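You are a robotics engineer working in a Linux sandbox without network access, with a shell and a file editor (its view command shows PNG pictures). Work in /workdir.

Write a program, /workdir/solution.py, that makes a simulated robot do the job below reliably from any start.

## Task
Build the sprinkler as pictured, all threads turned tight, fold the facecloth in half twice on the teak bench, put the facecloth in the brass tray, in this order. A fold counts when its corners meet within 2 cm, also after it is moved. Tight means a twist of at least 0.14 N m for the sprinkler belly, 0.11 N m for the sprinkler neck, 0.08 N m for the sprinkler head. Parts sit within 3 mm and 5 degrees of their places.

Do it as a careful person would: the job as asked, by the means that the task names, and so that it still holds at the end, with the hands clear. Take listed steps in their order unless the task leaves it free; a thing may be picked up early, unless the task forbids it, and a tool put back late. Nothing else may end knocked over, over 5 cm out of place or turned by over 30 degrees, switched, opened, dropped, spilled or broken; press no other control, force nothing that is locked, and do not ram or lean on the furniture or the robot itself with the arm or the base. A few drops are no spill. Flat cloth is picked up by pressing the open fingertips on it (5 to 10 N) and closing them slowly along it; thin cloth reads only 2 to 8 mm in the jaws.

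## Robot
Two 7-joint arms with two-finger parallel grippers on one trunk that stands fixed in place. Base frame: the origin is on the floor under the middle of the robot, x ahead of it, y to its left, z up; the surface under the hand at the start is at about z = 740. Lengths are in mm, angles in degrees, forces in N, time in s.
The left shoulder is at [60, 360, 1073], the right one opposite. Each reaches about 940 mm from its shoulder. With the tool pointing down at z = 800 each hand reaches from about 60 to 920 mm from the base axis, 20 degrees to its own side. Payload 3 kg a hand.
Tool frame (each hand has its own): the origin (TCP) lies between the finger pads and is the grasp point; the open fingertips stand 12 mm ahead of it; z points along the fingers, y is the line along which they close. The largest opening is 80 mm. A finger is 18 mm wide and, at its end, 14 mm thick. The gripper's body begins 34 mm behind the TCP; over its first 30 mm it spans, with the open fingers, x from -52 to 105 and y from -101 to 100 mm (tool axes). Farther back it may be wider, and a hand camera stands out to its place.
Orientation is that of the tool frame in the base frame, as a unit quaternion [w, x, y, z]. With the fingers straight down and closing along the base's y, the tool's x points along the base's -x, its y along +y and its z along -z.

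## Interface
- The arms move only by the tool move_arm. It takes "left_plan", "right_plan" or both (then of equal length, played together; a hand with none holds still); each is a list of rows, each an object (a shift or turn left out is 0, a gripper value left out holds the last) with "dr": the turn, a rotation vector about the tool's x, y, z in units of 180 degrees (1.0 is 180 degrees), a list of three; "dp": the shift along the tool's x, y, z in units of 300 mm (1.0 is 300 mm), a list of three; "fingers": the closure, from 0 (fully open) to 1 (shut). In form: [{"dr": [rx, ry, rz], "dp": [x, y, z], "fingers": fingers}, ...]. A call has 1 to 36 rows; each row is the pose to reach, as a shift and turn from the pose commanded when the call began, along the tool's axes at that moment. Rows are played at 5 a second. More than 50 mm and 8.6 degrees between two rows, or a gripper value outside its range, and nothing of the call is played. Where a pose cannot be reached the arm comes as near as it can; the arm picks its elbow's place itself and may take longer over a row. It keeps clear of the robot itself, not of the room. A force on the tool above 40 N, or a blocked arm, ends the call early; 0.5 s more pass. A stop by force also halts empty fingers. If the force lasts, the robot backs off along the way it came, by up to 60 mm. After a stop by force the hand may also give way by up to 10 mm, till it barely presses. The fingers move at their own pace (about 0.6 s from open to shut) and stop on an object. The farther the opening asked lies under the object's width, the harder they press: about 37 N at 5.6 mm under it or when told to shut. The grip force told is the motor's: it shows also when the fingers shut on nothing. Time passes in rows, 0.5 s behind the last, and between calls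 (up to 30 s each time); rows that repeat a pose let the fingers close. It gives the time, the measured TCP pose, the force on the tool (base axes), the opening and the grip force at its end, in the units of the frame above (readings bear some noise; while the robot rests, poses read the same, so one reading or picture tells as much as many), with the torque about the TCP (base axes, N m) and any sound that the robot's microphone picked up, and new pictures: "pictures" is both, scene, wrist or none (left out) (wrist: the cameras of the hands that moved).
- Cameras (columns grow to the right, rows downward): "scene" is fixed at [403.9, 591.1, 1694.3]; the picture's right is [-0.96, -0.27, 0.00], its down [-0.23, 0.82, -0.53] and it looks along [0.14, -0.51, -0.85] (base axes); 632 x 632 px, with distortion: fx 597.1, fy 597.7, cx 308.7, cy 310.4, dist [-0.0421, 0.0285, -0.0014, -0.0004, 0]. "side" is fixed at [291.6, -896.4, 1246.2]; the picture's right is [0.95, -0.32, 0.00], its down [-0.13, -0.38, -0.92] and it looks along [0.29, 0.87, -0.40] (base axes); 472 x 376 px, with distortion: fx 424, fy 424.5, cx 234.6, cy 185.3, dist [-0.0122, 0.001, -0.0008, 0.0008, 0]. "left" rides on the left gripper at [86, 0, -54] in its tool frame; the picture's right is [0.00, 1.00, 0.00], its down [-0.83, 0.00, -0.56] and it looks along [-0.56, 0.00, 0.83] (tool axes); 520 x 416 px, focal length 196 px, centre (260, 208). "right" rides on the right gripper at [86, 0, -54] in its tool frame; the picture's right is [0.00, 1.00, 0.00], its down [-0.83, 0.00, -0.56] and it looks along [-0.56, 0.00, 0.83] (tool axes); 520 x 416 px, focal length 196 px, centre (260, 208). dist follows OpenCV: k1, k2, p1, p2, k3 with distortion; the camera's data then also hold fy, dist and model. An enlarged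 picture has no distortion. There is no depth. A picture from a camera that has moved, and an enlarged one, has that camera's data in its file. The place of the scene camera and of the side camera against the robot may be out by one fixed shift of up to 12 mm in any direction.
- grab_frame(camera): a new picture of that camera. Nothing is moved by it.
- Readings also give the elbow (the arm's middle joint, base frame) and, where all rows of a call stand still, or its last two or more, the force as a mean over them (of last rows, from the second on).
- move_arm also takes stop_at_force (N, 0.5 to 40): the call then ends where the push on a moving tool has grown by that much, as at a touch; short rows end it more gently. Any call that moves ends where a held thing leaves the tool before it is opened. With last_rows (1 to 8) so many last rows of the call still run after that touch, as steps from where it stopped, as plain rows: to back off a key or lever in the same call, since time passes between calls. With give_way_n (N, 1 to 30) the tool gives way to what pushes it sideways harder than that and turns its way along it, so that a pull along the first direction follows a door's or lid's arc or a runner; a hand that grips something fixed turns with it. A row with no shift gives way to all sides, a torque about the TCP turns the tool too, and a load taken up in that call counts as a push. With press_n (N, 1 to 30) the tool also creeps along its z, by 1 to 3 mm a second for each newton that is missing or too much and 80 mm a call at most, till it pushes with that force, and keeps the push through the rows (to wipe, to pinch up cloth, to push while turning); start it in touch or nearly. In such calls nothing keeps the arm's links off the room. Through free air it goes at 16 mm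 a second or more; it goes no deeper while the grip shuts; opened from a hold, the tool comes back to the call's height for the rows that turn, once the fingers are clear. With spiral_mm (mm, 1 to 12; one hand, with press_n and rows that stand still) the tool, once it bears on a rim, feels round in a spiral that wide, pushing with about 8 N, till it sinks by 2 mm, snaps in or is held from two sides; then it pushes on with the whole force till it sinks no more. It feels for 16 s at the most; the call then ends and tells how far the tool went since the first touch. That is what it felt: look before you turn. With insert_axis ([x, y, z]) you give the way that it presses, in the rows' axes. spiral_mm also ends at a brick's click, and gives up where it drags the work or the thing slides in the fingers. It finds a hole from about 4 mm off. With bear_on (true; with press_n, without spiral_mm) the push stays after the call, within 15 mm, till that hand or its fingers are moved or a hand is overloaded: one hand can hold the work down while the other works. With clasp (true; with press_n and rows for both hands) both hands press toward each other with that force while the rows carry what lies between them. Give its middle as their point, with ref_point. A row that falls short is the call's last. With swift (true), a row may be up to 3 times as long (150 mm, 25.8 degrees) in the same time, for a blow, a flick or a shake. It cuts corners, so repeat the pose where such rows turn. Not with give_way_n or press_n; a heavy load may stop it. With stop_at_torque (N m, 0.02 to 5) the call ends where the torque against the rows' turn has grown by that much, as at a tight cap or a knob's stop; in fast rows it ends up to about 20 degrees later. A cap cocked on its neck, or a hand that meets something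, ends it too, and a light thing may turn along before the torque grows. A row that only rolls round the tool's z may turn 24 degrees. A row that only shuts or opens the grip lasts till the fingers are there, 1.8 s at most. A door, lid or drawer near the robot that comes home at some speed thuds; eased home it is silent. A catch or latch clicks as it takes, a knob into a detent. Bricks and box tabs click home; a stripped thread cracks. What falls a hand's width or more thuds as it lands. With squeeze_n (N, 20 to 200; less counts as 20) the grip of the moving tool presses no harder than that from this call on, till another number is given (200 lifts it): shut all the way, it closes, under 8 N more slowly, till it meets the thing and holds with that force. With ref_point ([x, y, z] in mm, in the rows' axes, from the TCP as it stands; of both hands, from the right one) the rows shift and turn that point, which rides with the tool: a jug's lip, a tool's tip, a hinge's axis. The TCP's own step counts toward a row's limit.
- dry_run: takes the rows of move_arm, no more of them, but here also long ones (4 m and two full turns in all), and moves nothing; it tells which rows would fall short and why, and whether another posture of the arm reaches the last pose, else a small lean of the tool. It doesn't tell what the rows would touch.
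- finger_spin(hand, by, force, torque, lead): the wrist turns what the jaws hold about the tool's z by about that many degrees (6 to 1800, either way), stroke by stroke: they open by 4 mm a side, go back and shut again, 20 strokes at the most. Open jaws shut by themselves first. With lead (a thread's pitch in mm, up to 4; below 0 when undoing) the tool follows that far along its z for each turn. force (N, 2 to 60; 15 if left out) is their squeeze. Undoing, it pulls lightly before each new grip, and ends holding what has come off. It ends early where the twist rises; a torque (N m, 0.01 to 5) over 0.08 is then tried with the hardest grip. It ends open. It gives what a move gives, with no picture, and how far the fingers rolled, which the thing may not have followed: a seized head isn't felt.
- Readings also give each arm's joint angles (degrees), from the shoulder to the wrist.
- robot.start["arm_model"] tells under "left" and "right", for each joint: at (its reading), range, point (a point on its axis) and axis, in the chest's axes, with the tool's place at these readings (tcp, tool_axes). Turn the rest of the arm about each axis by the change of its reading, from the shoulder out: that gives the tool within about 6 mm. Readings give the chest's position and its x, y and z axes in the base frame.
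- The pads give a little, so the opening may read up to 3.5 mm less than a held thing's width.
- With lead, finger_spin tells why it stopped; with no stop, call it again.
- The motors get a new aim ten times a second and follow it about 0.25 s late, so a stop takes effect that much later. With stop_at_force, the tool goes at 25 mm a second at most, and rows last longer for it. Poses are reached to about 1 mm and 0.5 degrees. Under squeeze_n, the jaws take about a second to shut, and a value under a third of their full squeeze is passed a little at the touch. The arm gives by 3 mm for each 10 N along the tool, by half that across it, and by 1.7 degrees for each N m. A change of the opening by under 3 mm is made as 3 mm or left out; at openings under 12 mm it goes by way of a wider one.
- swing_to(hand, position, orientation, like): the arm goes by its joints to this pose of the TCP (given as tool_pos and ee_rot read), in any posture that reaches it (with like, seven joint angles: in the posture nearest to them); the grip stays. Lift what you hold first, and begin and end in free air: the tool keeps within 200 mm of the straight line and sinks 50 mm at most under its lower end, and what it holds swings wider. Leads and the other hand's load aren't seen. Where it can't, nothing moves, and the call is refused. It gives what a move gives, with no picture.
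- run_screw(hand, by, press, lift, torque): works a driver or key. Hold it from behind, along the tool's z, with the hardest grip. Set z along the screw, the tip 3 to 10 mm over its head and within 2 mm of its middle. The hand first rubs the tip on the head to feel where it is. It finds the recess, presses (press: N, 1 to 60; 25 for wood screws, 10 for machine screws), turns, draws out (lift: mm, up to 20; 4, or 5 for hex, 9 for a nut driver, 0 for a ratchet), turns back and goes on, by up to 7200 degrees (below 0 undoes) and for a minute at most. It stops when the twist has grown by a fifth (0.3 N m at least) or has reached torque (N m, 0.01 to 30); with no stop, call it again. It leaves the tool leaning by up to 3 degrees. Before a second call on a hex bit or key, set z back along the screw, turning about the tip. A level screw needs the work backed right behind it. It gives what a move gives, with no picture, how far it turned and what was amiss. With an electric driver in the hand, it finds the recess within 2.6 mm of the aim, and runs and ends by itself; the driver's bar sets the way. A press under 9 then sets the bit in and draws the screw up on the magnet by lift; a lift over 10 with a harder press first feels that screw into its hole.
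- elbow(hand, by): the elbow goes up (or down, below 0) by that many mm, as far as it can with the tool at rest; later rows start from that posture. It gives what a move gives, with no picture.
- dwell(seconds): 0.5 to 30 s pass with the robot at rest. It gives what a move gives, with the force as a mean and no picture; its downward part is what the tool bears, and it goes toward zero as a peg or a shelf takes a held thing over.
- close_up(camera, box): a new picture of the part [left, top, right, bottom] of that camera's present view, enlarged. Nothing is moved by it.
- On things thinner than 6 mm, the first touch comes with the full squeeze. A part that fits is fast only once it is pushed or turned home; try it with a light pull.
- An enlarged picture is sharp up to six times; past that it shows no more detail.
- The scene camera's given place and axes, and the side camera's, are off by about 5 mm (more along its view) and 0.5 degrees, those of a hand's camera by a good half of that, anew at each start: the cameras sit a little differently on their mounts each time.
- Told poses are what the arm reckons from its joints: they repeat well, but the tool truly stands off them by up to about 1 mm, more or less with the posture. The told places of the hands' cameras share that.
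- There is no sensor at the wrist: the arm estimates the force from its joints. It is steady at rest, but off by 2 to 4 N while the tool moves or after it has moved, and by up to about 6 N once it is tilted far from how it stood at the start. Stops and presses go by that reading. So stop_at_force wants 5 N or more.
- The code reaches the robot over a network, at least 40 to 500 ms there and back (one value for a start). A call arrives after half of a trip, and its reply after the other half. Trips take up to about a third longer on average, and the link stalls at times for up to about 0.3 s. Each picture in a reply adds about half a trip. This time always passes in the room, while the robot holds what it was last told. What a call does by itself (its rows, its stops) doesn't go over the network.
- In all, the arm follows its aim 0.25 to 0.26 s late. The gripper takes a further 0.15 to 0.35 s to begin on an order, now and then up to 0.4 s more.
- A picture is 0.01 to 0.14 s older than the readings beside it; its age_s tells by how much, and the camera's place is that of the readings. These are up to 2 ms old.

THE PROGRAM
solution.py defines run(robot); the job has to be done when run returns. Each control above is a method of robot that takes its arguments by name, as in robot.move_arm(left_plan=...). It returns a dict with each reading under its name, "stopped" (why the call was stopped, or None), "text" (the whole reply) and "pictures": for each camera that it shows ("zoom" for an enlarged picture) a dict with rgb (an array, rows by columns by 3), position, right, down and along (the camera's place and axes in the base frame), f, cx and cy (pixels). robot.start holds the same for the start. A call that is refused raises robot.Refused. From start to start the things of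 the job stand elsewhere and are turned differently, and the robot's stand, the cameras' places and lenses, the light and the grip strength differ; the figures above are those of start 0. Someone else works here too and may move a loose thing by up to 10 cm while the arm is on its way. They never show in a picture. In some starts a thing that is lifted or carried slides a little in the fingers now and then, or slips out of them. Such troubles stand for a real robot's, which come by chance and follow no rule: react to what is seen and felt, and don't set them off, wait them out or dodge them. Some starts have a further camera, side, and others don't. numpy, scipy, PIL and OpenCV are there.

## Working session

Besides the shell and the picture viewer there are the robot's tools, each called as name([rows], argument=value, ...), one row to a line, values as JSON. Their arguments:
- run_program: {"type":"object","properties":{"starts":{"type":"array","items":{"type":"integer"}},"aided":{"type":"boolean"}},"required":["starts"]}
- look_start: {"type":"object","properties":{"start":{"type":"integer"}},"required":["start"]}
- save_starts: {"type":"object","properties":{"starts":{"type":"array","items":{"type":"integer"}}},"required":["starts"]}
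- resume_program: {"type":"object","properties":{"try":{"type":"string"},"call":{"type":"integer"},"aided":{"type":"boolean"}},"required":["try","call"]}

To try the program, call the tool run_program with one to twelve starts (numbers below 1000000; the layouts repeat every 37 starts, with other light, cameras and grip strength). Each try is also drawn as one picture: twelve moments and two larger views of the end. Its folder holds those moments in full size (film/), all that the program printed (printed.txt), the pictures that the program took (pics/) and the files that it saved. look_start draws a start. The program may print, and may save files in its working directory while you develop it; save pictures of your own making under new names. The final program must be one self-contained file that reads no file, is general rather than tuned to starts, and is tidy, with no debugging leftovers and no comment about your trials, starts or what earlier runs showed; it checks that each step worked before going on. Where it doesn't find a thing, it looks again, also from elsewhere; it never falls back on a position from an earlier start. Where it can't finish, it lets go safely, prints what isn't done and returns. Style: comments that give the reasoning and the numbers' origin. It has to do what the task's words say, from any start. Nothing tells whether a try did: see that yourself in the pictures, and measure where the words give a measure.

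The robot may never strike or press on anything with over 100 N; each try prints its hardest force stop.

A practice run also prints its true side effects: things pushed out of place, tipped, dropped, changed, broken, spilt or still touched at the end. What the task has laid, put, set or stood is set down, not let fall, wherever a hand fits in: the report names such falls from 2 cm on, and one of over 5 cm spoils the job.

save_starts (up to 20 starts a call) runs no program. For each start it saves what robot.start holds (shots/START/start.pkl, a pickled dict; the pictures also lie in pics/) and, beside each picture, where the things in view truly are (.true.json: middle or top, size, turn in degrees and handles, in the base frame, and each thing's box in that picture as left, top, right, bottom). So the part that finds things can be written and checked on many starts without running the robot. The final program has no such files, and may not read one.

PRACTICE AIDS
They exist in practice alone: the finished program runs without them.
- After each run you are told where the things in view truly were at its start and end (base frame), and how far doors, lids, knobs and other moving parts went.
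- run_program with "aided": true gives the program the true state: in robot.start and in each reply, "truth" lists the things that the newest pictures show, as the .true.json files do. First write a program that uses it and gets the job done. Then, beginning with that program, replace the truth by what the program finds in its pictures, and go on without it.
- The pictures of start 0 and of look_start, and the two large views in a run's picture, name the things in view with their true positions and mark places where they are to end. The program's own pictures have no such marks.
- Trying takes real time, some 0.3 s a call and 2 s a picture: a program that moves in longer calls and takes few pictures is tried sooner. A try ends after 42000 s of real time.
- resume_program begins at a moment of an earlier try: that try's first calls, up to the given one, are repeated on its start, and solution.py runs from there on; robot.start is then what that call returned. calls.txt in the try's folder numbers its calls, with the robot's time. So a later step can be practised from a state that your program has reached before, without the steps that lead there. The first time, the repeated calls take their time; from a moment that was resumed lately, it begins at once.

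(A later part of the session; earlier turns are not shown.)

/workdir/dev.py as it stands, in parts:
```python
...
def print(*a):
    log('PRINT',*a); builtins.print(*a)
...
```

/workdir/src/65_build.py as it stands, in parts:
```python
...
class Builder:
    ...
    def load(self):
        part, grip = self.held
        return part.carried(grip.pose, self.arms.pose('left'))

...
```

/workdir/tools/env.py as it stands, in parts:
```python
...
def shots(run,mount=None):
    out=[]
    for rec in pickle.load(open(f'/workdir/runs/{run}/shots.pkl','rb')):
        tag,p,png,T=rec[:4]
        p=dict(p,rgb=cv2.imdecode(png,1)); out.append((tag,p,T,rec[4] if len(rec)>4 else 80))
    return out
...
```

```bash
cd /workdir && cat src/00_head.py src/10_arms.py
```

```text
"""Builds the sprinkler, folds the facecloth twice and lays it in the brass tray.

Lengths are in mm, angles in degrees, forces in N, all in the robot's base frame.
"""
import copy
import itertools
from collections import namedtuple

import cv2
import numpy as np
from scipy import ndimage, optimize, spatial
from scipy.spatial.transform import Rotation

BENCH = 740.0  # height of the bench top, as the task gives it
UP = np.array([0.0, 0.0, 1.0])


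class Mishap(Exception):
    """A step did not turn out as planned; the caller looks again and has another go."""


# ---------------------------------------------------------------- geometry
# A pose is [x, y, z, yaw, pitch, roll]. With all angles 0 the fingers point down, close along
# the base's y, and the hand's camera is on the robot's side. Yaw is the hand's heading; it is
# never wrapped, so that it also tells how far the wrist is wound. A positive pitch leans the
# hand's body toward its heading and raises the camera.
FINGERS_DOWN = np.diag([-1.0, 1.0, -1.0])


def pose_at(point, yaw=0.0, pitch=0.0, roll=0.0):
    return np.array([*point, yaw, pitch, roll], float)


def axes_of(pose):
    """The tool's x, y and z as columns; also for an array of poses."""
    return Rotation.from_euler('ZYX', pose[..., 3:], degrees=True).as_matrix() @ FINGERS_DOWN


def shifted(pose, shift):
    return pose + np.r_[shift, 0.0, 0.0, 0.0]


def backed(pose, distance):
    """The pose drawn back along its own fingers."""
    return shifted(pose, -distance * axes_of(pose)[:, 2])


def at_height(thing, z):
    """A point or a pose, brought to another height."""
    return np.r_[thing[:2], z, thing[3:]]


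def norm(v):
    return np.linalg.norm(v, axis=-1)


def unit(v):
    return v / np.maximum(norm(v), 1e-9)[..., None]


def heading(degrees):
    angle = np.radians(degrees)
    return np.stack([np.cos(angle), np.sin(angle), 0 * angle], -1)


def bearing(v):
    return np.degrees(np.arctan2(v[1], v[0]))


def wrap(degrees):
    return (degrees + 180) % 360 - 180


def steps_through(ways, stride=40.0, turn=8.0):
    """Cuts the legs between waypoints into even steps. Each waypoint has one pose a hand."""
    steps = []
    for a, b in zip(ways, ways[1:]):
        d = np.atleast_2d(b - a)
        count = int(np.ceil(max(norm(d[:, :3]).max() / stride,
                                (norm(d[:, 3:5]) + np.abs(d[:, 5])).max() / turn, 1)))
        steps += [a + (b - a) * k / count for k in range(1, count + 1)]
    return np.array(steps)


# ---------------------------------------------------------------- the arms
HANDS = ('left', 'right')
WIDE_OPEN = 80.0
GIVE = 0.3  # mm that the arm gives along the tool for each newton, as the task gives it


def closure(opening):
    return float(np.clip(1 - opening / WIDE_OPEN, 0, 1))


class Arms:
    """Moves the hands by poses in the base frame and keeps the newest readings."""

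    def __init__(self, robot):
        self.robot = robot
        self.reply = robot.start
        self.yaw_near = dict.fromkeys(HANDS, 0.0)
        self.chain = {hand: Chain(robot.start, hand) for hand in HANDS}

    def pose(self, hand):
        w, x, y, z = self.reply[hand + '_ee_rot']
        turn = Rotation.from_quat([x, y, z, w]) * Rotation.from_matrix(FINGERS_DOWN)
        yaw, pitch, roll = turn.as_euler('ZYX', degrees=True)
        yaw = self.yaw_near[hand] + wrap(yaw - self.yaw_near[hand])
        return pose_at(self.reply[hand + '_tool_pos'], yaw, pitch, roll)

    def joints(self, hand):
        return np.array(self.reply[hand + '_joint angles'], float)

    def width(self, hand):
        return self.reply[hand + '_grip_width']

    def push(self, hand):
        """How hard the tool presses along its fingers."""
        return -axes_of(self.pose(hand))[:, 2] @ self.reply[hand + '_contact_force']

    def rows(self, hand, poses, opening=None):
        """Poses as rows of move_arm, which count from the present pose along the tool's axes."""
        now = self.pose(hand)
        axes = axes_of(now)
        shifts = (poses[:, :3] - now[:3]) @ axes / 300
        turns = Rotation.from_matrix(axes.T @ axes_of(poses)).as_rotvec() / np.pi
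        for before, turn in zip(turns, turns[1:]):
            if norm(turn - before) > 1:  # past half a turn a rotation vector flips over
                turn -= 2 * unit(turn)
        grip = {} if opening is None else {'fingers': closure(opening)}
        return [{'dp': p.tolist(), 'dr': r.tolist(), **grip} for p, r in zip(shifts, turns)]

    def play(self, plans, **options):
        """One call of move_arm. Returns whether it ran to its end."""
        self.reply = self.robot.move_arm(**{hand + '_plan': rows for hand, rows in plans.items()},
                                         **options)
        return not self.reply['stopped']

    def glide(self, ways, opening=None, stride=40.0, turn=8.0, **options):
        """Takes one hand or both through their waypoints. Returns whether they got there."""
        hands = list(ways)
        points = np.array([[self.pose(hand), *ways[hand]] for hand in hands]).swapaxes(0, 1)
        steps = steps_through(points, stride, turn)
        for first in range(0, len(steps), 36):
            part = steps[first:first + 36]
            plans = {hand: self.rows(hand, part[:, k], opening) for k, hand in enumerate(hands)}
            self.yaw_near.update({hand: part[len(part) // 2, k, 3] for k, hand in enumerate(hands)})
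            if not self.play(plans, **options):
                return False
            # A row out of reach ends the call without a stop being told.
            miss = np.array([self.pose(hand) for hand in hands]) - part[-1]
            if norm(miss[:, :3]).max() > 12 or np.abs(miss[:, 4]).max() > 4:
                return False
        return True

    def move_all(self, ways, **options):
        if not self.glide(ways, **options):
            raise Mishap(self.reply['stopped'] or 'a pose was out of reach')

    def move(self, hand, *ways, **options):
        self.move_all({hand: ways}, **options)

    def settle(self, hand, pose):
        """Moves, then makes up for what the arm fell short by."""
        self.move(hand, pose)
        if norm((self.pose(hand) - pose)[:3]) > 0.3:
            self.move(hand, pose)

    def feel(self, hand, *ways, stride=5.0):
        """Moves slowly and stops at a touch. Returns whether something was touched."""
        # The force reads up to 4 N off in motion, so 6 N is the lightest sure touch.
        return not self.glide({hand: ways}, stride=stride, stop_at_force=6)

    def grip(self, hands, opening, **options):
        self.play({hand: [{'fingers': closure(opening)}] * 3 for hand in hands}, **options)

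    def advance(self, hand, distance):
        """Shifts the tool along its fingers, or back for a distance below 0."""
        count = int(abs(distance) // 30) + 1
        return self.play({hand: [{'dp': [0, 0, distance * k / count / 300]}
                                 for k in range(1, count + 1)]})

    def roll(self, hand, angle, pace=22.0, **options):
        """Turns a hand that points down about its fingers; above 0 is clockwise from above."""
        count = int(np.ceil(abs(angle) / pace))
        self.yaw_near[hand] = self.pose(hand)[3] - angle / 2
        return self.play({hand: [{'dr': [0, 0, angle * k / count / 180]}
                                 for k in range(1, count + 1)]}, **options)

    def ease(self, hand):
        """Takes back the push that a pressing call leaves on."""
        self.advance(hand, -GIVE * max(self.push(hand) - 1, 0))

    def raise_elbow(self, hand):
        """Move by move the elbow drifts to one side; this brings it back over the arm."""
        points = self.chain[hand].forward(self.joints(hand))[0]
        if abs((points[3] - points[0]) @ unit(np.cross(points[4] - points[0], UP))) > 60:
            self.reply = self.robot.elbow(hand=hand, by=100)

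    def unwind(self, hand):
        """Takes the posture that the arm had at the start; the hand stays where it is."""
        self.raise_elbow(hand)
        self.reply = self.robot.swing_to(
            hand=hand, position=self.reply[hand + '_tool_pos'],
            orientation=self.reply[hand + '_ee_rot'], like=self.chain[hand].told.tolist())

    def reaches(self, hand, *ways):
        """Whether the arm could follow these waypoints from its present posture."""
        steps = steps_through([self.pose(hand), *ways], stride=400, turn=45)
        reply = self.robot.dry_run(**{hand + '_plan': self.rows(hand, steps[:36])})
        return 'short' not in reply['text']
```

```bash
cd /workdir && for s in 28 5 10 11 23 35 25 3 24 34 4 16; do echo "== $s"; grep -E "pressed|pinched|Facecloth|caught|hang |heap|  corner|  tail|piece" runs/033_start$s/log.txt | cut -c1-130 | head -24; done
```

```text
== 28
  20 #13   heap 11815 [734 -374.5 740] 36 0.94
  24 #15   corner [733.5 -378 740] 30 0.82
  31 #18   pressed right 18.9
  35 #19   pinched right 18.3 w 0
  35 #19 PRINT Facecloth: a pinch did not take the cloth as meant
  40 #23   heap 12386 [741.5 -362.5 740] 42 0.96
  45 #25   corner [741 -364.5 740] 39 0.88
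  53 #28   pressed right 18.1
  58 #29   pinched right 17.5 w 4.6
  95 #50   hang 463.5 6 [51 83 -383.1] 2.4
 110 #57   caught 4.8
 110 #57 PRINT Facecloth: the left hand did not catch the corner alone
 146 #78   hang 466.5 5 [48 86 -382.4] 4.3
 160 #85   caught 4.9
 160 #85 PRINT Facecloth: the left hand did not catch the corner alone
== 5
  17 #13   heap 13087 [654.5 -268.5 740] 42 0.93
  21 #15   corner [652.5 -272 740] 42 0.91
  28 #18   pressed right 18
  32 #19   pinched right 16.7 w 0
  32 #19 PRINT Facecloth: a pinch did not take the cloth as meant
  37 #23   heap 13228 [657.5 -261 740] 42 0.93
  41 #25   corner [657 -261.5 740] 45 0.92
  48 #28   pressed right 17.5
  52 #29   pinched right 15.7 w 0
  52 #29 PRINT Facecloth: a pinch did not take the cloth as meant
  57 #33   heap 14290 [663.5 -255 740] 42 0.91
  61 #35   corner [660 -257 740] 45 0.92
  67 #38   pressed right 16.2
  72 #39   pinched right 15.5 w 4.8
 103 #60   hang 445.5 6 [-78 74 -356.4] 2.2
 117 #67   caught 0
 117 #67 PRINT Facecloth: the left hand did not catch the corner alone
== 10
  20 #13   heap 12250 [680.5 -233 740] 60 0.96
  24 #15   corner [680 -235 740] 57 0.97
  32 #18   pressed right 20.7
  36 #19   pinched right 20.2 w 0
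  36 #19 PRINT Facecloth: a pinch did not take the cloth as meant
  42 #24   heap 12793 [688 -222.5 740] 60 0.97
  47 #26   corner [684.5 -223 740] 63 0.99
  54 #29   pressed right 21.2
  58 #30   pinched right 20.5 w 3.7
  93 #51   hang 452.2 6 [54 110 -359.5] 3.8
 106 #58   caught 3
 116 #62   tail [17.6 52.7 0] [410 57.5 0] 392.4 3.7 12.7 0.98 0.69
 127 #68   tail [19 52.2 0] [408.6 58.1 0] 389.6 0.87 12.9 0.98 0.64
 135 #72   pressed left 19.4
 139 #73   pinched left 15.6 w 0
 139 #73 PRINT Facecloth: a pinch did not take the cloth as meant
 150 #77   heap 10603 [370 -240.5 740] 114 0.75
 154 #79   corner [371 -242.5 740] 117 0.98
 161 #82   pressed right 18.7
 165 #83   pinched right 16.5 w 0
 165 #83 PRINT Facecloth: a pinch did not take the cloth as meant
== 11
  19 #13   heap 6042 [591.5 -250.5 740] 24 0.95
  24 #15   corner [588 -254 740] 21 0.96
  31 #18   pressed right 19.5
  40 #19   pinched right 18.2 w 4.9
  78 #43   hang 451.5 7 [72 101 -366.3] 4.5
  90 #50   caught 2.9
 100 #54   tail [19.4 31.3 0] [413.2 53.2 0] 394.4 0.19 0.19 0.99 0.98
 110 #60   tail [19.9 32.7 0] [413.2 53.2 0] 393.8 -0.02 -0.02 0.96 0.99
 118 #64   pressed left 18.2
 123 #65   pinched left 18 w 0
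 123 #65 PRINT Facecloth: a pinch did not take the cloth as meant
 134 #69   heap 8042 [749 -372 740] 24 0.85
 139 #71   corner [742.5 -375.5 740] 18 0.99
 146 #74   pressed right 19.2
 154 #75   pinched right 18.6 w 4
 191 #99   hang 421.5 7 [81 86 -368.1] 4.9
 206 #102 PRINT Facecloth: it did not hang with a corner to catch
 211 #106   heap 12065 [687.5 -271.5 740] 6 0.93
 216 #108   corner [670.5 -278 740] 9 0.93
 223 #111   pressed right 23.3
 227 #112   pinched right 22.4 w 0
 227 #112 PRINT Facecloth: a pinch did not take the cloth as meant
== 23
  16 #13   heap 13204 [618.5 -169 740] 42 0.91
  20 #15   corner [618 -171 740] 42 0.73
  26 #18   pressed right 20.1
  30 #19   pinched right 18.1 w 0
  30 #19 PRINT Facecloth: a pinch did not take the cloth as meant
  34 #23   heap 13571 [623 -163 740] 42 0.9
  38 #25   corner [625.5 -163.5 740] 42 0.76
  45 #28   pressed right 18.5
  53 #29   pinched right 18.1 w 3.8
  83 #50   hang 473.2 6 [-60 80 -359.2] 2.7
  87 #51 PRINT Facecloth: stopped in row 17 (right hand): the held thing left the tool; the commanded pose is now the measured one
  98 #55   heap 9273 [462.5 -337 740] -102 1
 105 #57   corner [460.5 -336 740] -102 0.93
 110 #60   pressed right 29.6
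 114 #61   pinched right 26.8 w 4.6
 136 #77 PRINT Facecloth: stopped in row 1 (right hand): the held thing left the tool; the commanded pose is now the measured one
== 35
  19 #13   heap 11381 [777 -217 740] 36 0.93
  23 #15   corner [775 -219 740] 36 0.96
  30 #18   pressed right 19.2
  34 #19   pinched right 18.4 w 0
  34 #19 PRINT Facecloth: a pinch did not take the cloth as meant
  39 #23   heap 10796 [750 -200.5 740] 48 0.96
  44 #25   corner [749.5 -202.5 740] 48 0.98
  51 #28   pressed right 18.7
  55 #29   pinched right 18.5 w 0
  55 #29 PRINT Facecloth: a pinch did not take the cloth as meant
  60 #33   heap 11743 [750 -191.5 740] 48 0.95
  64 #35   corner [746.5 -193.5 740] 51 0.98
  71 #38   pressed right 20.1
  76 #39   pinched right 18.8 w 0
  76 #39 PRINT Facecloth: a pinch did not take the cloth as meant
== 25
  16 #13   heap 11533 [675.5 -260 740] 36 0.96
  21 #16   corner [672 -263.5 740] 36 0.97
  28 #19   pressed right 20.2
  32 #20   pinched right 18.7 w 3.6
  63 #41   hang 461.2 6 [63 101 -370.5] 4.5
  75 #48   caught 2.6
  85 #52   tail [24.5 27.8 0] [419.8 53.9 0] 396.2 0.78 0.78 0.98 0.97
  93 #58   tail [23.6 29.7 0] [418.4 54.5 0] 395.6 3.6 0.58 0.98 0.95
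 100 #62   pressed left 16.1
 105 #63   pinched left 16.5 w 7.6
 111 #66   pressed right 18.7
 117 #67   pinched right 18.1 w 0
 117 #67 PRINT Facecloth: a pinch did not take the cloth as meant
 134 #74   heap 10623 [420.5 -224 740] 102 0.74
 137 #76   corner [421.5 -224.5 740] 99 0.98
 144 #79   pressed right 15.9
 147 #80   pinched right 15.9 w 4
 201 #125   hang 457.5 14 [-48 68 -357.6] 1.6
 226 #137   caught 0
 226 #137 PRINT Facecloth: the left hand did not catch the corner alone
 278 #183   hang 456.8 14 [21 83 -377] 1.5
 292 #186 PRINT Facecloth: it did not hang with a corner to catch
== 3
  18 #13   heap 12399 [741 -279.5 740] 60 0.98
  22 #15   corner [740.5 -280 740] 60 0.97
  30 #18   pressed right 21.3
  38 #19   pinched right 19 w 4.7
  75 #43   hang 465 7 [75 77 -372.1] 4.1
  88 #50   caught 3.1
  98 #54   tail [16.8 41.8 0] [414.4 47.9 0] 397.7 3.9 -5.1 0.98 0.98
 106 #60   tail [17.3 43.2 0] [412.5 47 0] 395.2 3.6 0.56 0.97 0.96
 115 #64   pressed left 17.3
 118 #65   pinched left 18.2 w 9.9
 125 #68   pressed right 19.8
 133 #69   pinched right 19.4 w 5.3
 142 #73   tail [30.2 -22.2 0] [408.9 2 0] 379.5 -8.3 0.66 0.9 0.94
 163 #79   piece [[-13 3] [401 2] [-22 130] [394 133]] 0.95 L [414 416] W [127 131]
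 163 #79    T piece [[382 19 3] [392 25 21] [8 14 29] [-8 27 3]] e1 12 21 max 400 open 0.46 top 32
 172 #83   pressed right 20.5
 176 #84   pinched right 20.9 w 12.4
 193 #91   piece [[7 -40] [204 0] [-7 127] [199 131]] 0.96 L [197 206] W [167 131]
 193 #91    T piece [[23 -10 63] [-18 29 4] [30 8 25] [15 35 3]] e1 57 31 max 57 open 0.25 top 63
 205 #97   pressed right 27.7
 211 #98   pinched right 28.8 w 16.4
 235 #107   piece [[28 -1] [212 7] [18 164] [218 136]] 0.96 L [184 200] W [165 129]
 235 #107    T piece [[48 7 17] [-2 69 9] [40 40 26] [28 71 7]] e1 79 33 max 79 open 0.26 top 57
== 24
  16 #13   heap 13387 [734 -301 740] 66 0.95
  20 #15   corner [736.5 -304.5 740] 60 0.81
  26 #18   pressed right 19.9
  34 #19   pinched right 19.6 w 4
  67 #43   hang 465 7 [72 113 -364.9] 4.2
  78 #50   caught 2.4
  88 #54   tail [29 0.63 0] [420.6 47.3 0] 394.4 0.79 -2.2 0.97 0.98
  95 #60   tail [28.1 2.6 0] [419.2 47.8 0] 393.7 0.6 -2.4 0.98 0.98
 102 #64   pressed left 15.6
 107 #65   pinched left 15.9 w 10
 112 #68   pressed right 18.5
 117 #69   pinched right 18.5 w 0
 117 #69 PRINT Facecloth: a pinch did not take the cloth as meant
 134 #76   heap 13230 [416 -358 740] -162 0.76
 139 #78   corner [417 -354 740] -162 0.99
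 146 #81   pressed right 19.1
 149 #82   pinched right 18.2 w 4.4
 162 #88   hang 373.5 1 0 0
 176 #91 PRINT Facecloth: it did not hang with a corner to catch
 182 #95   heap 12578 [537.5 -445 740] 150 1
 187 #97   corner [538.5 -442.5 740] 150 0.93
 193 #100   pressed right 18.7
 201 #101   pinched right 18.6 w 4.8
 223 #116   hang 475.5 4 [-117 95 -372.1] 2.6
== 34
  17 #13   heap 10594 [737.5 -325 740] 42 0.95
  21 #15   corner [737 -328.5 740] 39 0.98
  27 #18   pressed right 17.5
  31 #19   pinched right 16.3 w 3.6
  47 #25   hang 340.5 1 0 0
  61 #28 PRINT Facecloth: it did not hang with a corner to catch
  68 #32   heap 8680 [740.5 -410.5 740] 0 0.92
  73 #34   corner [725 -405 740] 15 0.91
  80 #37   pressed right 18.8
  88 #38   pinched right 18.5 w 3.9
 104 #44   hang 397.5 1 0 0
 118 #47 PRINT Facecloth: it did not hang with a corner to catch
 131 #53   heap 10870 [730 -413.5 740] 12 0.94
 136 #55   corner [717.5 -415.5 740] 6 0.92
 141 #58   pressed right 25.2
 145 #59   pinched right 20 w 0
 145 #59 PRINT Facecloth: a pinch did not take the cloth as meant
== 4
  18 #13   heap 13059 [655 -424.5 740] 36 0.94
  22 #15   corner [651.5 -428 740] 33 0.91
  29 #18   pressed right 19.9
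  42 #19   pinched right 17.1 w 3.2
  81 #46   hang 467.2 8 [102 101 -366.3] 4.5
  93 #53   caught 2.4
 105 #57   tail [29.7 11.5 0] [422.1 51.5 0] 394.4 2.8 -3.2 0.98 0.98
 117 #63   tail [29.7 11.5 0] [422.6 52.9 0] 395.1 0.01 -3 0.98 0.98
 125 #67   pressed left 16.2
 129 #68   pinched left 16.2 w 6.4
 135 #71   pressed right 18.3
 139 #72   pinched right 15.8 w 0
 139 #72 PRINT Facecloth: a pinch did not take the cloth as meant
 161 #82   heap 11955 [416.5 -240 740] 102 0.75
 164 #84   corner [417.5 -240.5 740] 102 0.99
 171 #87   pressed right 15.8
 180 #88   pinched right 16.1 w 3.2
 211 #109   hang 456 6 [63 62 -385] 2.8
 230 #120   caught 0
 230 #120 PRINT Facecloth: the left hand did not catch the corner alone
 268 #142   hang 459 6 [60 65 -386.6] 2.9
 291 #157   caught 0
 291 #157 PRINT Facecloth: the left hand did not catch the corner alone
== 16
  19 #13   heap 11895 [609.5 -314 740] 48 0.91
  23 #15   corner [606 -317.5 740] 45 0.95
  30 #18   pressed right 20.6
  40 #19   pinched right 19.2 w 0.7
  40 #19 PRINT Facecloth: a pinch did not take the cloth as meant
  45 #23   heap 11844 [611 -302 740] 54 0.91
  50 #25   corner [610.5 -304 740] 54 0.88
  57 #28   pressed right 18.5
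  60 #29   pinched right 18.3 w 4.6
  99 #53   hang 456 7 [87 101 -343.5] 2.9
 112 #60   caught 2.6
 124 #64   tail [34.3 -28.5 0] [426.2 27.7 0] 395.9 2.2 -0.85 0.97 0.87
 133 #70   tail [34.8 -27.1 0] [426.7 29.1 0] 395.9 2.2 -3.8 0.98 0.97
 141 #74   pressed left 15.3
 144 #75   pinched left 15.7 w 9.9
 150 #78   pressed right 17.9
 154 #79   pinched right 17.8 w 0
 154 #79 PRINT Facecloth: a pinch did not take the cloth as meant
 172 #86   heap 13765 [327.5 -311 740] -162 0.74
 172 #86 PRINT Facecloth: there was no clear way
```

```bash
cd /workdir && cat > tools/pinchlog.py <<'EOF'
import pickle,sys,glob,numpy as np
for d in sorted(sum([glob.glob(f'runs/{a}_start*') for a in sys.argv[1:]],[])):
    try: st,mv=pickle.load(open(d+'/moves.pkl','rb'))
    except Exception as e: continue
    for i,(n,name,kw,r) in enumerate(mv):
        if name!='move_arm' or 'press_n' not in kw: continue
        for h in('left','right'):
            p=kw.get(h+'_plan')
            if not p or p[-1].get('fingers',0)<0.99 or len(p)<6: continue
            f=lambda k:'%5.1f'%mv[k][3][h+'_contact_force'][2]; z=lambda k:'%5.1f'%(mv[k][3][h+'_tool_pos'][2]-740)
            print(d[5:],n,h[0],'op%3.0f'%mv[i-1][3][h+'_grip_width'],'N',kw['press_n'],'F',*[f(k) for k in range(i-3,i+1)],'z',*[z(k) for k in range(i-2,i+1)],'w',r[h+'_grip_width'],'dt%.1f'%(r['time_s']-mv[i-1][3]['time_s']),'xy',np.round(mv[i-1][3][h+'_contact_force'][:2]))
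EOF
python3 tools/pinchlog.py 033
```

```text
033_start10 19 r op 34 N 7 F  -0.6   2.7   4.7   6.6 z  22.0  20.7  20.2 w 0.0 dt4.3 xy [ 0. -0.]
033_start10 30 r op 34 N 7 F  -0.3   0.1   5.3   6.7 z  26.1  21.2  20.5 w 3.7 dt4.4 xy [-1. -0.]
033_start10 73 l op 34 N 7 F  -0.2   2.7   5.8   6.6 z  20.9  19.4  15.6 w 0.0 dt4.0 xy [1. 1.]
033_start10 83 r op 34 N 7 F   0.0   2.8   5.9   7.0 z  19.7  18.7  16.5 w 0.0 dt3.9 xy [-0.  1.]
033_start11 19 r op 34 N 7 F   0.3   3.7   6.7   6.9 z  20.6  19.5  18.2 w 4.9 dt9.1 xy [1. 2.]
033_start11 65 l op 34 N 7 F   0.9   3.2   6.0   6.6 z  19.2  18.2  18.0 w 0.0 dt4.3 xy [-0.  0.]
033_start11 75 r op 34 N 7 F  -0.4   3.3   6.1   7.2 z  19.8  19.2  18.6 w 4.0 dt7.8 xy [4. 2.]
033_start11 112 r op 34 N 7 F   1.6   2.0   6.8   6.7 z  24.7  23.3  22.4 w 0.0 dt3.7 xy [3. 2.]
033_start16 19 r op 34 N 7 F   0.9   3.7   5.9   6.0 z  21.7  20.6  19.2 w 0.7 dt9.8 xy [-1. -1.]
033_start16 29 r op 34 N 7 F  -0.3   1.9   7.3   6.9 z  20.1  18.5  18.3 w 4.6 dt3.6 xy [-1.  1.]
033_start16 75 l op 34 N 7 F  -1.0   1.3   5.8   6.5 z  16.2  15.3  15.7 w 9.9 dt2.9 xy [1. 1.]
033_start16 79 r op 34 N 7 F   0.5   3.0   7.3   7.0 z  18.9  17.9  17.8 w 0.0 dt3.2 xy [-2.  0.]
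033_start23 19 r op 34 N 7 F   1.1   2.6   6.2   7.7 z  21.3  20.1  18.1 w 0.0 dt3.8 xy [-1. -0.]
033_start23 29 r op 34 N 7 F   1.0   3.6   5.4   7.1 z  19.4  18.5  18.1 w 3.8 dt8.0 xy [-0. -1.]
033_start23 61 r op 34 N 7 F   2.2   3.4   4.4   7.2 z  30.8  29.6  26.8 w 4.6 dt3.3 xy [-0.  1.]
033_start24 19 r op 34 N 7 F  -0.6   2.7   6.7   7.1 z  21.7  19.9  19.6 w 4.0 dt7.8 xy [-2. -1.]
033_start24 65 l op 34 N 7 F   1.2   2.3   5.8   7.8 z  16.2  15.6  15.9 w 10.0 dt5.1 xy [-0. -0.]
033_start24 69 r op 34 N 7 F   0.1   2.7   6.1   7.4 z  20.3  18.5  18.5 w 0.0 dt4.5 xy [-3. -0.]
033_start24 82 r op 34 N 7 F   0.3   3.4   6.0   7.0 z  20.1  19.1  18.2 w 4.4 dt3.7 xy [-2. -1.]
033_start24 101 r op 34 N 7 F   0.7   4.0   6.5   7.0 z  19.4  18.7  18.6 w 4.8 dt7.6 xy [-1. -0.]
033_start25 20 r op 34 N 7 F   0.6   3.3   6.2   6.8 z  21.2  20.2  18.7 w 3.6 dt5.0 xy [-1. -1.]
033_start25 63 l op 34 N 7 F   0.5   4.0   7.0   5.9 z  16.6  16.1  16.5 w 7.6 dt4.2 xy [ 1. -1.]
033_start25 67 r op 34 N 7 F   0.6   3.0   5.5   7.4 z  19.9  18.7  18.1 w 0.0 dt5.7 xy [ 1. -1.]
033_start25 80 r op 34 N 7 F   0.1   3.4   6.2   6.7 z  16.3  15.9  15.9 w 4.0 dt3.5 xy [ 1. -0.]
033_start28 19 r op 34 N 7 F   0.0   2.5   4.5   6.9 z  20.1  18.9  18.3 w 0.0 dt4.1 xy [ 2. -2.]
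033_start28 29 r op 33 N 7 F   1.0   2.9   5.6   6.4 z  19.1  18.1  17.5 w 4.6 dt5.0 xy [ 0. -1.]
033_start3 19 r op 34 N 7 F   1.1   3.7   6.1   7.1 z  22.1  21.3  19.0 w 4.7 dt8.2 xy [-1.  0.]
033_start3 65 l op 34 N 7 F   0.3   2.3   5.7   6.4 z  18.5  17.3  18.2 w 9.9 dt3.1 xy [1. 1.]
033_start3 69 r op 33 N 7 F   0.6   3.1   6.0   7.2 z  20.5  19.8  19.4 w 5.3 dt8.0 xy [1. 2.]
033_start3 84 r op 53 N 7 F   0.0   4.7   5.3   7.0 z  21.0  20.5  20.9 w 12.4 dt4.4 xy [0. 1.]
033_start3 98 r op 80 N 7 F   0.9   4.1   6.6   6.1 z  28.4  27.7  28.8 w 16.4 dt6.5 xy [-1.  2.]
033_start34 19 r op 34 N 7 F  -0.2   1.1   6.1   6.4 z  18.6  17.5  16.3 w 3.6 dt4.2 xy [-4. -0.]
033_start34 38 r op 34 N 7 F  -0.7   0.3   6.9   6.9 z  20.5  18.8  18.5 w 3.9 dt7.6 xy [-2.  0.]
033_start34 59 r op 34 N 7 F   0.3  -0.2   6.1   6.8 z  28.7  25.2  20.0 w 0.0 dt4.0 xy [-4.  2.]
033_start35 19 r op 34 N 7 F   2.6   3.7   6.3   6.9 z  20.2  19.2  18.4 w 0.0 dt3.6 xy [-1.  1.]
033_start35 29 r op 34 N 7 F   1.4   3.4   6.2   6.4 z  19.6  18.7  18.5 w 0.0 dt4.3 xy [-1.  1.]
033_start35 39 r op 34 N 7 F   1.2   3.5   5.5   6.3 z  21.3  20.1  18.8 w 0.0 dt4.3 xy [-1.  1.]
033_start4 19 r op 34 N 7 F   2.7   4.6   6.4   7.1 z  21.0  19.9  17.1 w 3.2 dt13.1 xy [ 1. -2.]
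033_start4 68 l op 34 N 7 F   0.4   2.7   5.8   6.9 z  17.2  16.2  16.2 w 6.4 dt3.4 xy [-1.  2.]
033_start4 72 r op 34 N 7 F   1.2   4.1   6.7   7.1 z  20.0  18.3  15.8 w 0.0 dt4.4 xy [-3.  0.]
033_start4 88 r op 34 N 7 F   1.8   5.1   6.4   6.6 z  16.2  15.8  16.1 w 3.2 dt8.4 xy [-3. -2.]
033_start5 19 r op 34 N 7 F   0.5   3.3   6.2   7.5 z  19.3  18.0  16.7 w 0.0 dt3.6 xy [-0. -2.]
033_start5 29 r op 34 N 7 F   1.2   3.8   6.9   7.3 z  18.4  17.5  15.7 w 0.0 dt4.6 xy [-2. -1.]
033_start5 39 r op 34 N 7 F   1.4   2.6   7.1   6.4 z  17.0  16.2  15.5 w 4.8 dt4.2 xy [-0.  0.]
```

```bash
cd /workdir && cat tools/m.py; ls runs/033_start3/pics | grep png | tr '\n' ' '; ls runs/033_start3; cat ec.py | head -60
```

```text
import sys,glob,cv2,numpy as np,os
# m.py cols width  run:idx[,idx..][@l,t,r,b] ...   idx counts hand pictures (left/right/zoom) of that run; -> v/a.png
cols,w=int(sys.argv[1]),int(sys.argv[2]); ims=[]
for a in sys.argv[3:]:
    run,rest=a.split(':'); box=None
    if '@' in rest: rest,b=rest.split('@'); box=list(map(int,b.split(',')))
    fs=sorted([f for f in glob.glob(f'/workdir/runs/{run}/pics/*.png') if not os.path.basename(f).startswith('000_') and 'scene' not in f and 'side' not in f],key=lambda f:int(os.path.basename(f).split('_')[0]))
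    idx=[]
    for t in rest.split(','): idx+=list(range(int(t.split('~')[0]),int(t.split('~')[1])+1)) if '~' in t else [int(t)]
    for i in idx:
        h=int(w*0.72); c=np.zeros((h,w,3),np.uint8)
        if i<len(fs):
            im=cv2.imread(fs[i]); im=im[box[1]:box[3],box[0]:box[2]] if box else im[:375] if 'zoom' not in fs[i] else im
            s=min(w/im.shape[1],h/im.shape[0]); r=cv2.resize(im,None,fx=s,fy=s,interpolation=cv2.INTER_AREA if s<1 else cv2.INTER_CUBIC)[:h,:w]; c[:r.shape[0],:r.shape[1]]=r
            cv2.putText(c,f'{run[4:]} {i} '+os.path.basename(fs[i])[4:-4],(3,12),0,0.42,(0,255,255),1)
        ims.append(c)
while len(ims)%cols: ims.append(ims[0]*0)
cv2.imwrite('/workdir/v/a.png',np.vstack([np.hstack(ims[i:i+cols]) for i in range(0,len(ims),cols)]))
000_left.png 000_right.png 000_scene.png 000_side.png 001_scene.png 003_zoom.png 006_zoom.png 011_zoom.png 013_zoom.png 016_right.png 018_zoom.png 033_zoom.png 036_zoom.png 040_zoom.png 044_zoom.png 048_zoom.png 051_zoom.png 055_zoom.png 060_zoom.png 068_zoom.png 069_zoom.png 076_zoom.png 077_zoom.png 093_zoom.png 094_zoom.png 102_zoom.png 112_right.png 116_zoom.png 119_right.png 128_right.png 132_right.png 136_zoom.png calls.txt
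film
film.png
log.txt
moves.pkl
pics
printed.txt
shots.pkl
solution.py
PARK={h:pose_at(SHOULDER[h]+[530,0,20]) for h in HANDS}
def pinch(A,hand,pose,opening=36,press=7,rows=8):
    A.move(hand,at_height(pose,800),opening=opening)
    A.feel(hand,at_height(pose,BENCH+8))
    z=A.pose(hand)[2]
    A.play({hand:[{'fingers':closure(opening)}]*3},press_n=press)
    z2=A.pose(hand)[2]
    A.play({hand:[{'fingers':f} for f in np.linspace(closure(opening),1,rows).tolist()+[1]*4]},press_n=press)
    log('pinched',hand,z-BENCH,z2-BENCH,A.pose(hand)[2]-BENCH,'w',A.width(hand))
def box(p,r): return Oblong(at_height(p[:3],BENCH),0,(2*r,2*r)).corners()
def spread(tag,C,e): 
    s=np.cross(e,UP); log(tag,[[round((c-C[2])@e),round((c-C[2])@s),round(c[2]-BENCH)] for c in C],'max',spatial.distance.pdist(C[:,:2]).max())
```

```bash
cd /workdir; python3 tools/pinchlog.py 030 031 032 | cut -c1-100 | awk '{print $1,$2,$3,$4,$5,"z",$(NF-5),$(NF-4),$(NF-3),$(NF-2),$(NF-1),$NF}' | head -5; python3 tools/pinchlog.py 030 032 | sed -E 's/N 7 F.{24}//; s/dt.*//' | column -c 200
```

```text
030_start10 20 r op 36 z 4.8 dt8.6 xy [ 2. -2.]
030_start10 69 l op 36 z 0.0 dt4.5 xy [ 3. -1.]
030_start10 73 r op 36 z w 5.9 dt8.6 xy [-1. 0.]
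030_start11 20 r op 36 z w 5.5 dt3.1 xy [-2. 1.]
030_start12 20 r op 36 z w 5.9 dt8.5 xy [2. 1.]bash: column: command not found
```

```bash
cd /workdir && python3 tools/pinchlog.py 030 032 | sed -E 's/N 7 F.{24}//; s/dt.*//; s/_start/_/; s/  +/ /g' | paste - - - ; python3 tools/m.py 3 520 033_start3:15~22
```

```text
030_10 20 r op 36 z 19.3 18.5 17.0 w 4.8 	030_10 69 l op 36 z 29.8 20.9 15.5 w 0.0 	030_10 73 r op 36 z 16.7 15.9 16.1 w 5.9 
030_11 20 r op 36 z 12.5 12.5 12.5 w 5.5 	030_12 20 r op 36 z 18.5 17.4 16.5 w 5.9 	030_12 69 l op 36 z 20.2 19.2 19.2 w 6.7 
030_12 73 r op 36 z 20.7 19.5 22.6 w 6.4 	030_16 20 r op 36 z 19.1 17.8 16.8 w 5.3 	030_16 69 l op 36 z 19.2 18.2 17.7 w 0.0 
030_16 73 r op 36 z 19.2 18.0 18.1 w 0.0 	030_23 20 r op 35 z 18.5 17.4 16.9 w 4.1 	030_23 69 l op 36 z 19.2 18.6 18.6 w 1.2 
030_23 73 r op 36 z 16.6 15.7 15.8 w 5.2 	030_24 20 r op 36 z 18.8 17.1 16.4 w 4.0 	030_24 69 l op 36 z 16.5 15.9 15.7 w 4.4 
030_24 73 r op 36 z 16.8 15.8 16.0 w 6.4 	030_24 97 r op 36 z 20.2 18.6 18.7 w 8.4 	030_24 110 r op 36 z 27.8 26.5 25.8 w 4.0 
030_28 20 r op 36 z 18.1 16.9 16.4 w 3.4 	030_28 69 l op 35 z 16.0 15.4 15.4 w 4.2 	030_28 73 r op 36 z 16.2 15.2 15.4 w 3.6 
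030_3 20 r op 36 z 19.7 18.0 17.6 w 6.2 	030_3 69 l op 36 z 16.1 15.1 15.2 w 4.0 	030_3 73 r op 36 z 18.4 16.9 16.9 w 6.2 
030_3 97 r op 31 z 21.5 20.6 20.2 w 7.4 	030_3 110 r op 36 z 28.9 28.2 29.1 w 7.4 	030_34 20 r op 36 z 17.2 15.9 15.8 w 6.6 
030_35 20 r op 36 z 18.3 17.9 16.8 w 4.6 	030_35 69 l op 36 z 16.0 15.0 15.4 w 4.8 	030_35 73 r op 36 z 16.4 15.7 16.2 w 6.0 
030_35 97 r op 36 z 19.4 18.5 18.6 w 4.6 	030_35 110 r op 36 z 26.3 25.1 23.0 w 5.8 	030_5 20 r op 36 z 16.9 16.4 15.7 w 4.5 
032_10 19 r op 36 z 19.6 18.6 17.1 w 2.6 	032_11 19 r op 36 z 18.2 17.7 16.4 w 3.0 	032_11 80 l op 36 z 29.6 23.5 15.9 w 0.0 
032_11 90 r op 35 z 16.6 16.0 16.2 w 0.0 	032_12 19 r op 36 z 18.5 17.4 16.6 w 7.5 	032_12 30 r op 36 z 18.5 17.1 16.6 w 6.4 
032_16 19 r op 35 z 18.9 17.6 16.8 w 6.8 	032_23 19 r op 36 z 18.8 17.8 16.9 w 4.1 	032_23 86 l op 36 z 16.3 15.8 16.5 w 6.1 
032_23 90 r op 36 z 17.2 16.3 16.2 w 5.8 	032_23 105 r op 54 z 20.0 19.3 19.1 w 7.2 	032_23 119 r op 72 z 24.9 24.1 24.2 w 16.8 
032_24 19 r op 36 z 18.6 17.5 16.4 w 7.2 	032_24 67 l op 36 z 30.1 30.0 29.8 w 0.0 	032_24 77 r op 36 z 23.5 22.5 21.4 w 6.4 
032_24 128 l op 36 z 16.4 16.0 15.9 w 5.6 	032_24 132 r op 36 z 16.7 16.0 16.1 w 5.6 	032_25 19 r op 36 z 18.9 17.7 16.5 w 0.0 
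032_25 29 r op 36 z 18.8 17.9 17.0 w 3.6 	032_28 19 r op 36 z 18.2 16.9 16.2 w 6.3 	032_28 61 l op 36 z 30.2 30.1 29.9 w 0.0 
032_28 71 r op 36 z 26.5 25.5 18.4 w 6.1 	032_3 19 r op 36 z 18.6 17.9 17.6 w 6.5 	032_3 104 l op 36 z 29.8 29.8 29.5 w 0.0 
032_34 19 r op 35 z 16.5 16.0 15.6 w 6.6 	032_34 31 r op 36 z 28.0 26.4 24.9 w 6.3 	032_35 19 r op 36 z 18.1 17.4 16.2 w 2.9 
032_5 19 r op 36 z 17.1 16.2 15.6 w 7.3 	032_5 67 l op 36 z 16.0 15.8 16.4 w 0.0 	
```

View /workdir/v/a.png

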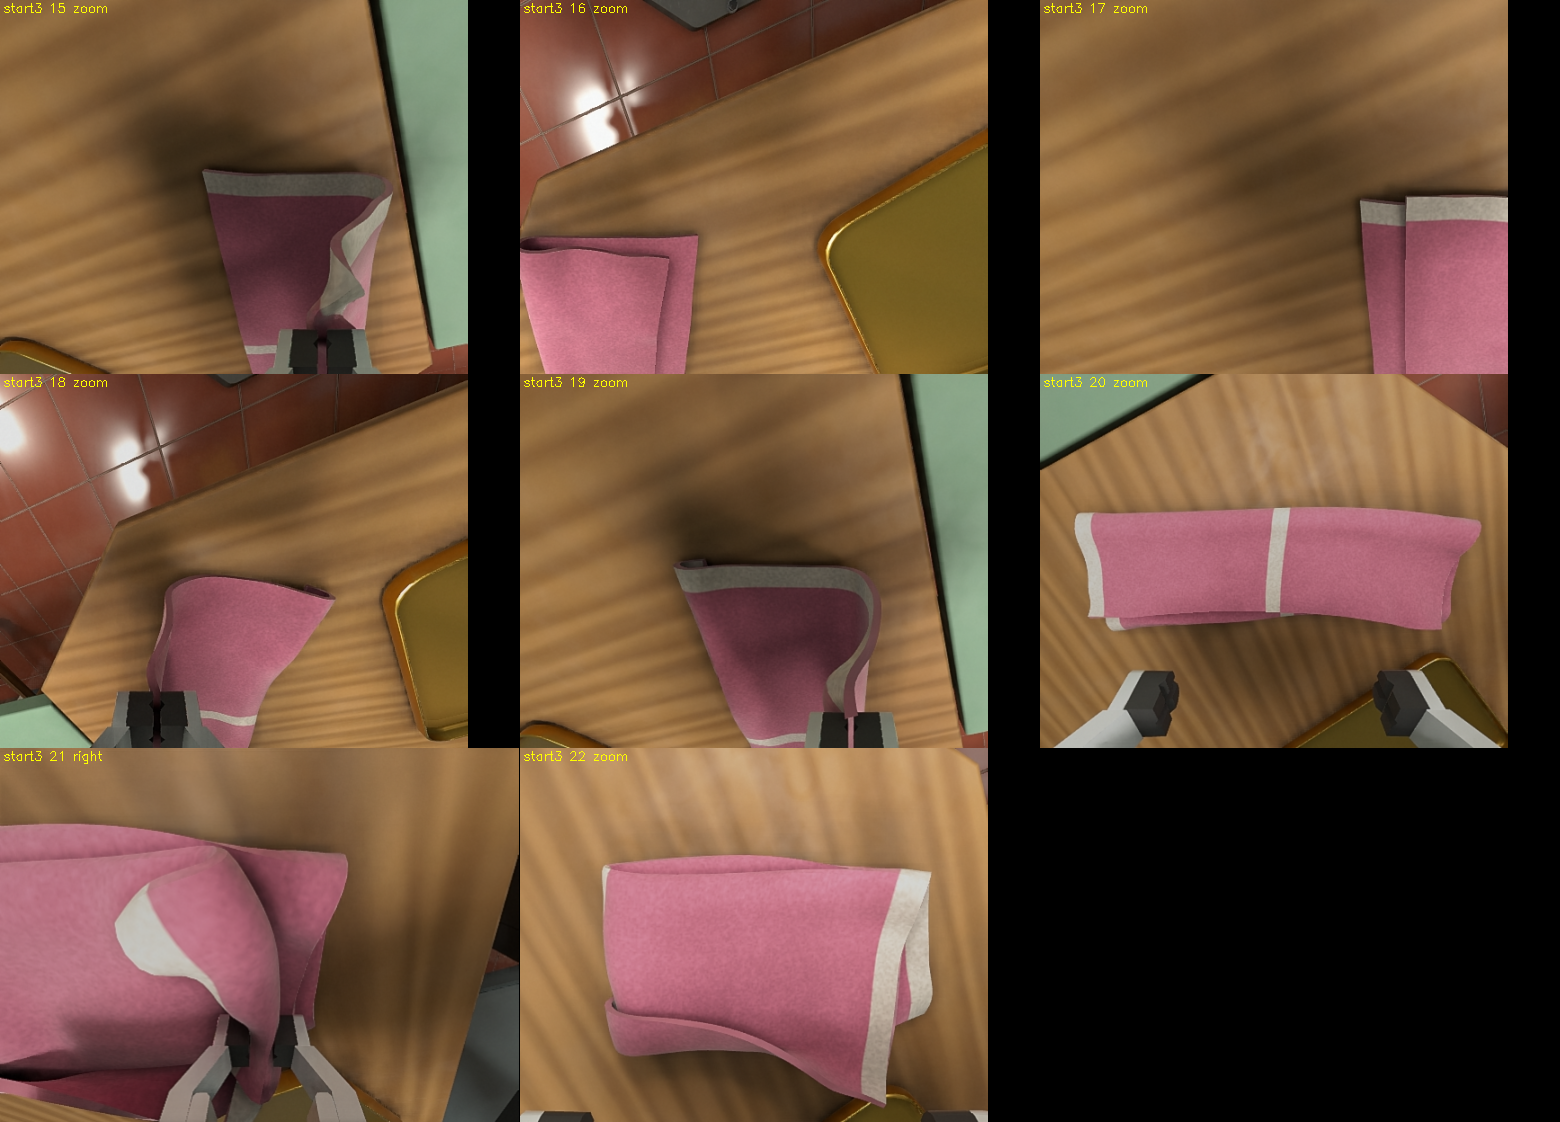

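```bash
cd /workdir && for s in 10 11 25 24 4 16; do echo -n "$s: "; grep -n "  tail" runs/033_start$s/log.txt | cut -c1-16 | tr '\n' ' '; python3 - <<EOF
import pickle
sh=pickle.load(open('runs/033_start$s/shots.pkl','rb')); print([ (i,x[0]) for i,x in enumerate(sh)][12:26])
EOF
done; grep -A1 "  tail" runs/033_start{10,11,25,3,24,4,16}/log.txt | grep " T " | sed 's/.*start//;s/log.txt//' | cut -c1-130
```

```text
10: 17: 116 #62   ta 19: 127 #68   ta [(12, 45), (13, 48), (14, 51), (15, 55), (16, 61), (17, 62), (18, 67), (19, 68), (20, 77), (21, 79)]
11: 12: 100 #54   ta 14: 110 #60   ta [(12, 40), (13, 43), (14, 47), (15, 53), (16, 54), (17, 59), (18, 60), (19, 69), (20, 71), (21, 81), (22, 84), (23, 87), (24, 90), (25, 93)]
25: 12:  85 #52   ta 14:  93 #58   ta [(12, 41), (13, 45), (14, 51), (15, 52), (16, 57), (17, 58), (18, 74), (19, 76), (20, 86), (21, 89), (22, 92), (23, 95), (24, 98), (25, 101)]
24: 12:  88 #54   ta 14:  95 #60   ta [(12, 40), (13, 43), (14, 47), (15, 53), (16, 54), (17, 59), (18, 60), (19, 76), (20, 78), (21, 88), (22, 95), (23, 97), (24, 107), (25, 110)]
4: 12: 105 #57   ta 14: 117 #63   ta [(12, 40), (13, 43), (14, 46), (15, 50), (16, 56), (17, 57), (18, 62), (19, 63), (20, 82), (21, 84), (22, 94), (23, 97), (24, 100), (25, 103)]
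16: 17: 124 #64   ta 19: 133 #70   ta [(12, 44), (13, 47), (14, 50), (15, 53), (16, 57), (17, 63), (18, 64), (19, 69), (20, 70), (21, 86)]
10/- 116 #62    T tail [[401 9 6] [353 80 89] [-5 78 144] [1 2 3]] e1 85 76 max 412 open 0.45 top 144
10/- 127 #68    T tail [[399 9 6] [353 77 13] [2 101 25] [-0 3 3]] e1 82 99 max 408 open 0.47 top 42
11/- 100 #54    T tail [[396 2 5] [353 91 92] [-8 101 140] [-1 3 3]] e1 99 97 max 416 open 0.49 top 140
11/- 110 #60    T tail [[396 2 5] [388 14 13] [-2 37 9] [-2 2 3]] e1 14 35 max 399 open 0.56 top 24
25/-  85 #52    T tail [[397 4 5] [366 99 98] [-13 103 139] [-0 3 3]] e1 100 101 max 422 open 0.45 top 139
25/-  93 #58    T tail [[397 3 5] [374 110 18] [-3 128 21] [-1 1 3]] e1 110 127 max 420 open 0.49 top 35
3/-  98 #54    T tail [[397 1 5] [366 100 91] [-10 89 138] [-1 4 3]] e1 103 86 max 417 open 0.5 top 139
3/- 106 #60    T tail [[397 2 5] [401 34 13] [16 23 9] [-2 2 3]] e1 32 28 max 404 open 0.57 top 22
3/- 142 #73    T tail [[382 23 3] [375 128 127] [-5 155 129] [-10 33 3]] e1 105 122 max 409 open 0.51 top 133
24/-  88 #54    T tail [[395 2 5] [372 106 91] [-11 131 124] [-2 5 4]] e1 107 127 max 426 open 0.53 top 127
24/-  95 #60    T tail [[396 1 5] [392 35 11] [1 70 9] [-2 3 4]] e1 33 67 max 401 open 0.6 top 20
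4/- 105 #57    T tail [[396 3 5] [369 98 90] [-10 120 132] [-2 1 3]] e1 98 120 max 422 open 0.5 top 132
4/- 117 #63    T tail [[396 1 5] [394 102 17] [10 141 24] [-2 1 3]] e1 101 141 max 410 open 0.55 top 25
16/- 124 #64    T tail [[397 4 4] [342 124 102] [6 160 121] [-2 5 3]] e1 132 155 max 421 open 0.59 top 126
16/- 133 #70    T tail [[396 2 4] [377 42 10] [-5 107 8] [-3 4 3]] e1 44 103 max 415 open 0.64 top 19
```

```bash
cd /workdir && python3 tools/m.py 6 300 033_start10:16~19 033_start11:15~18 033_start25:14~17 033_start24:15~18 033_start4:16~19 033_start16:17~20
```

```text
(no output)
```

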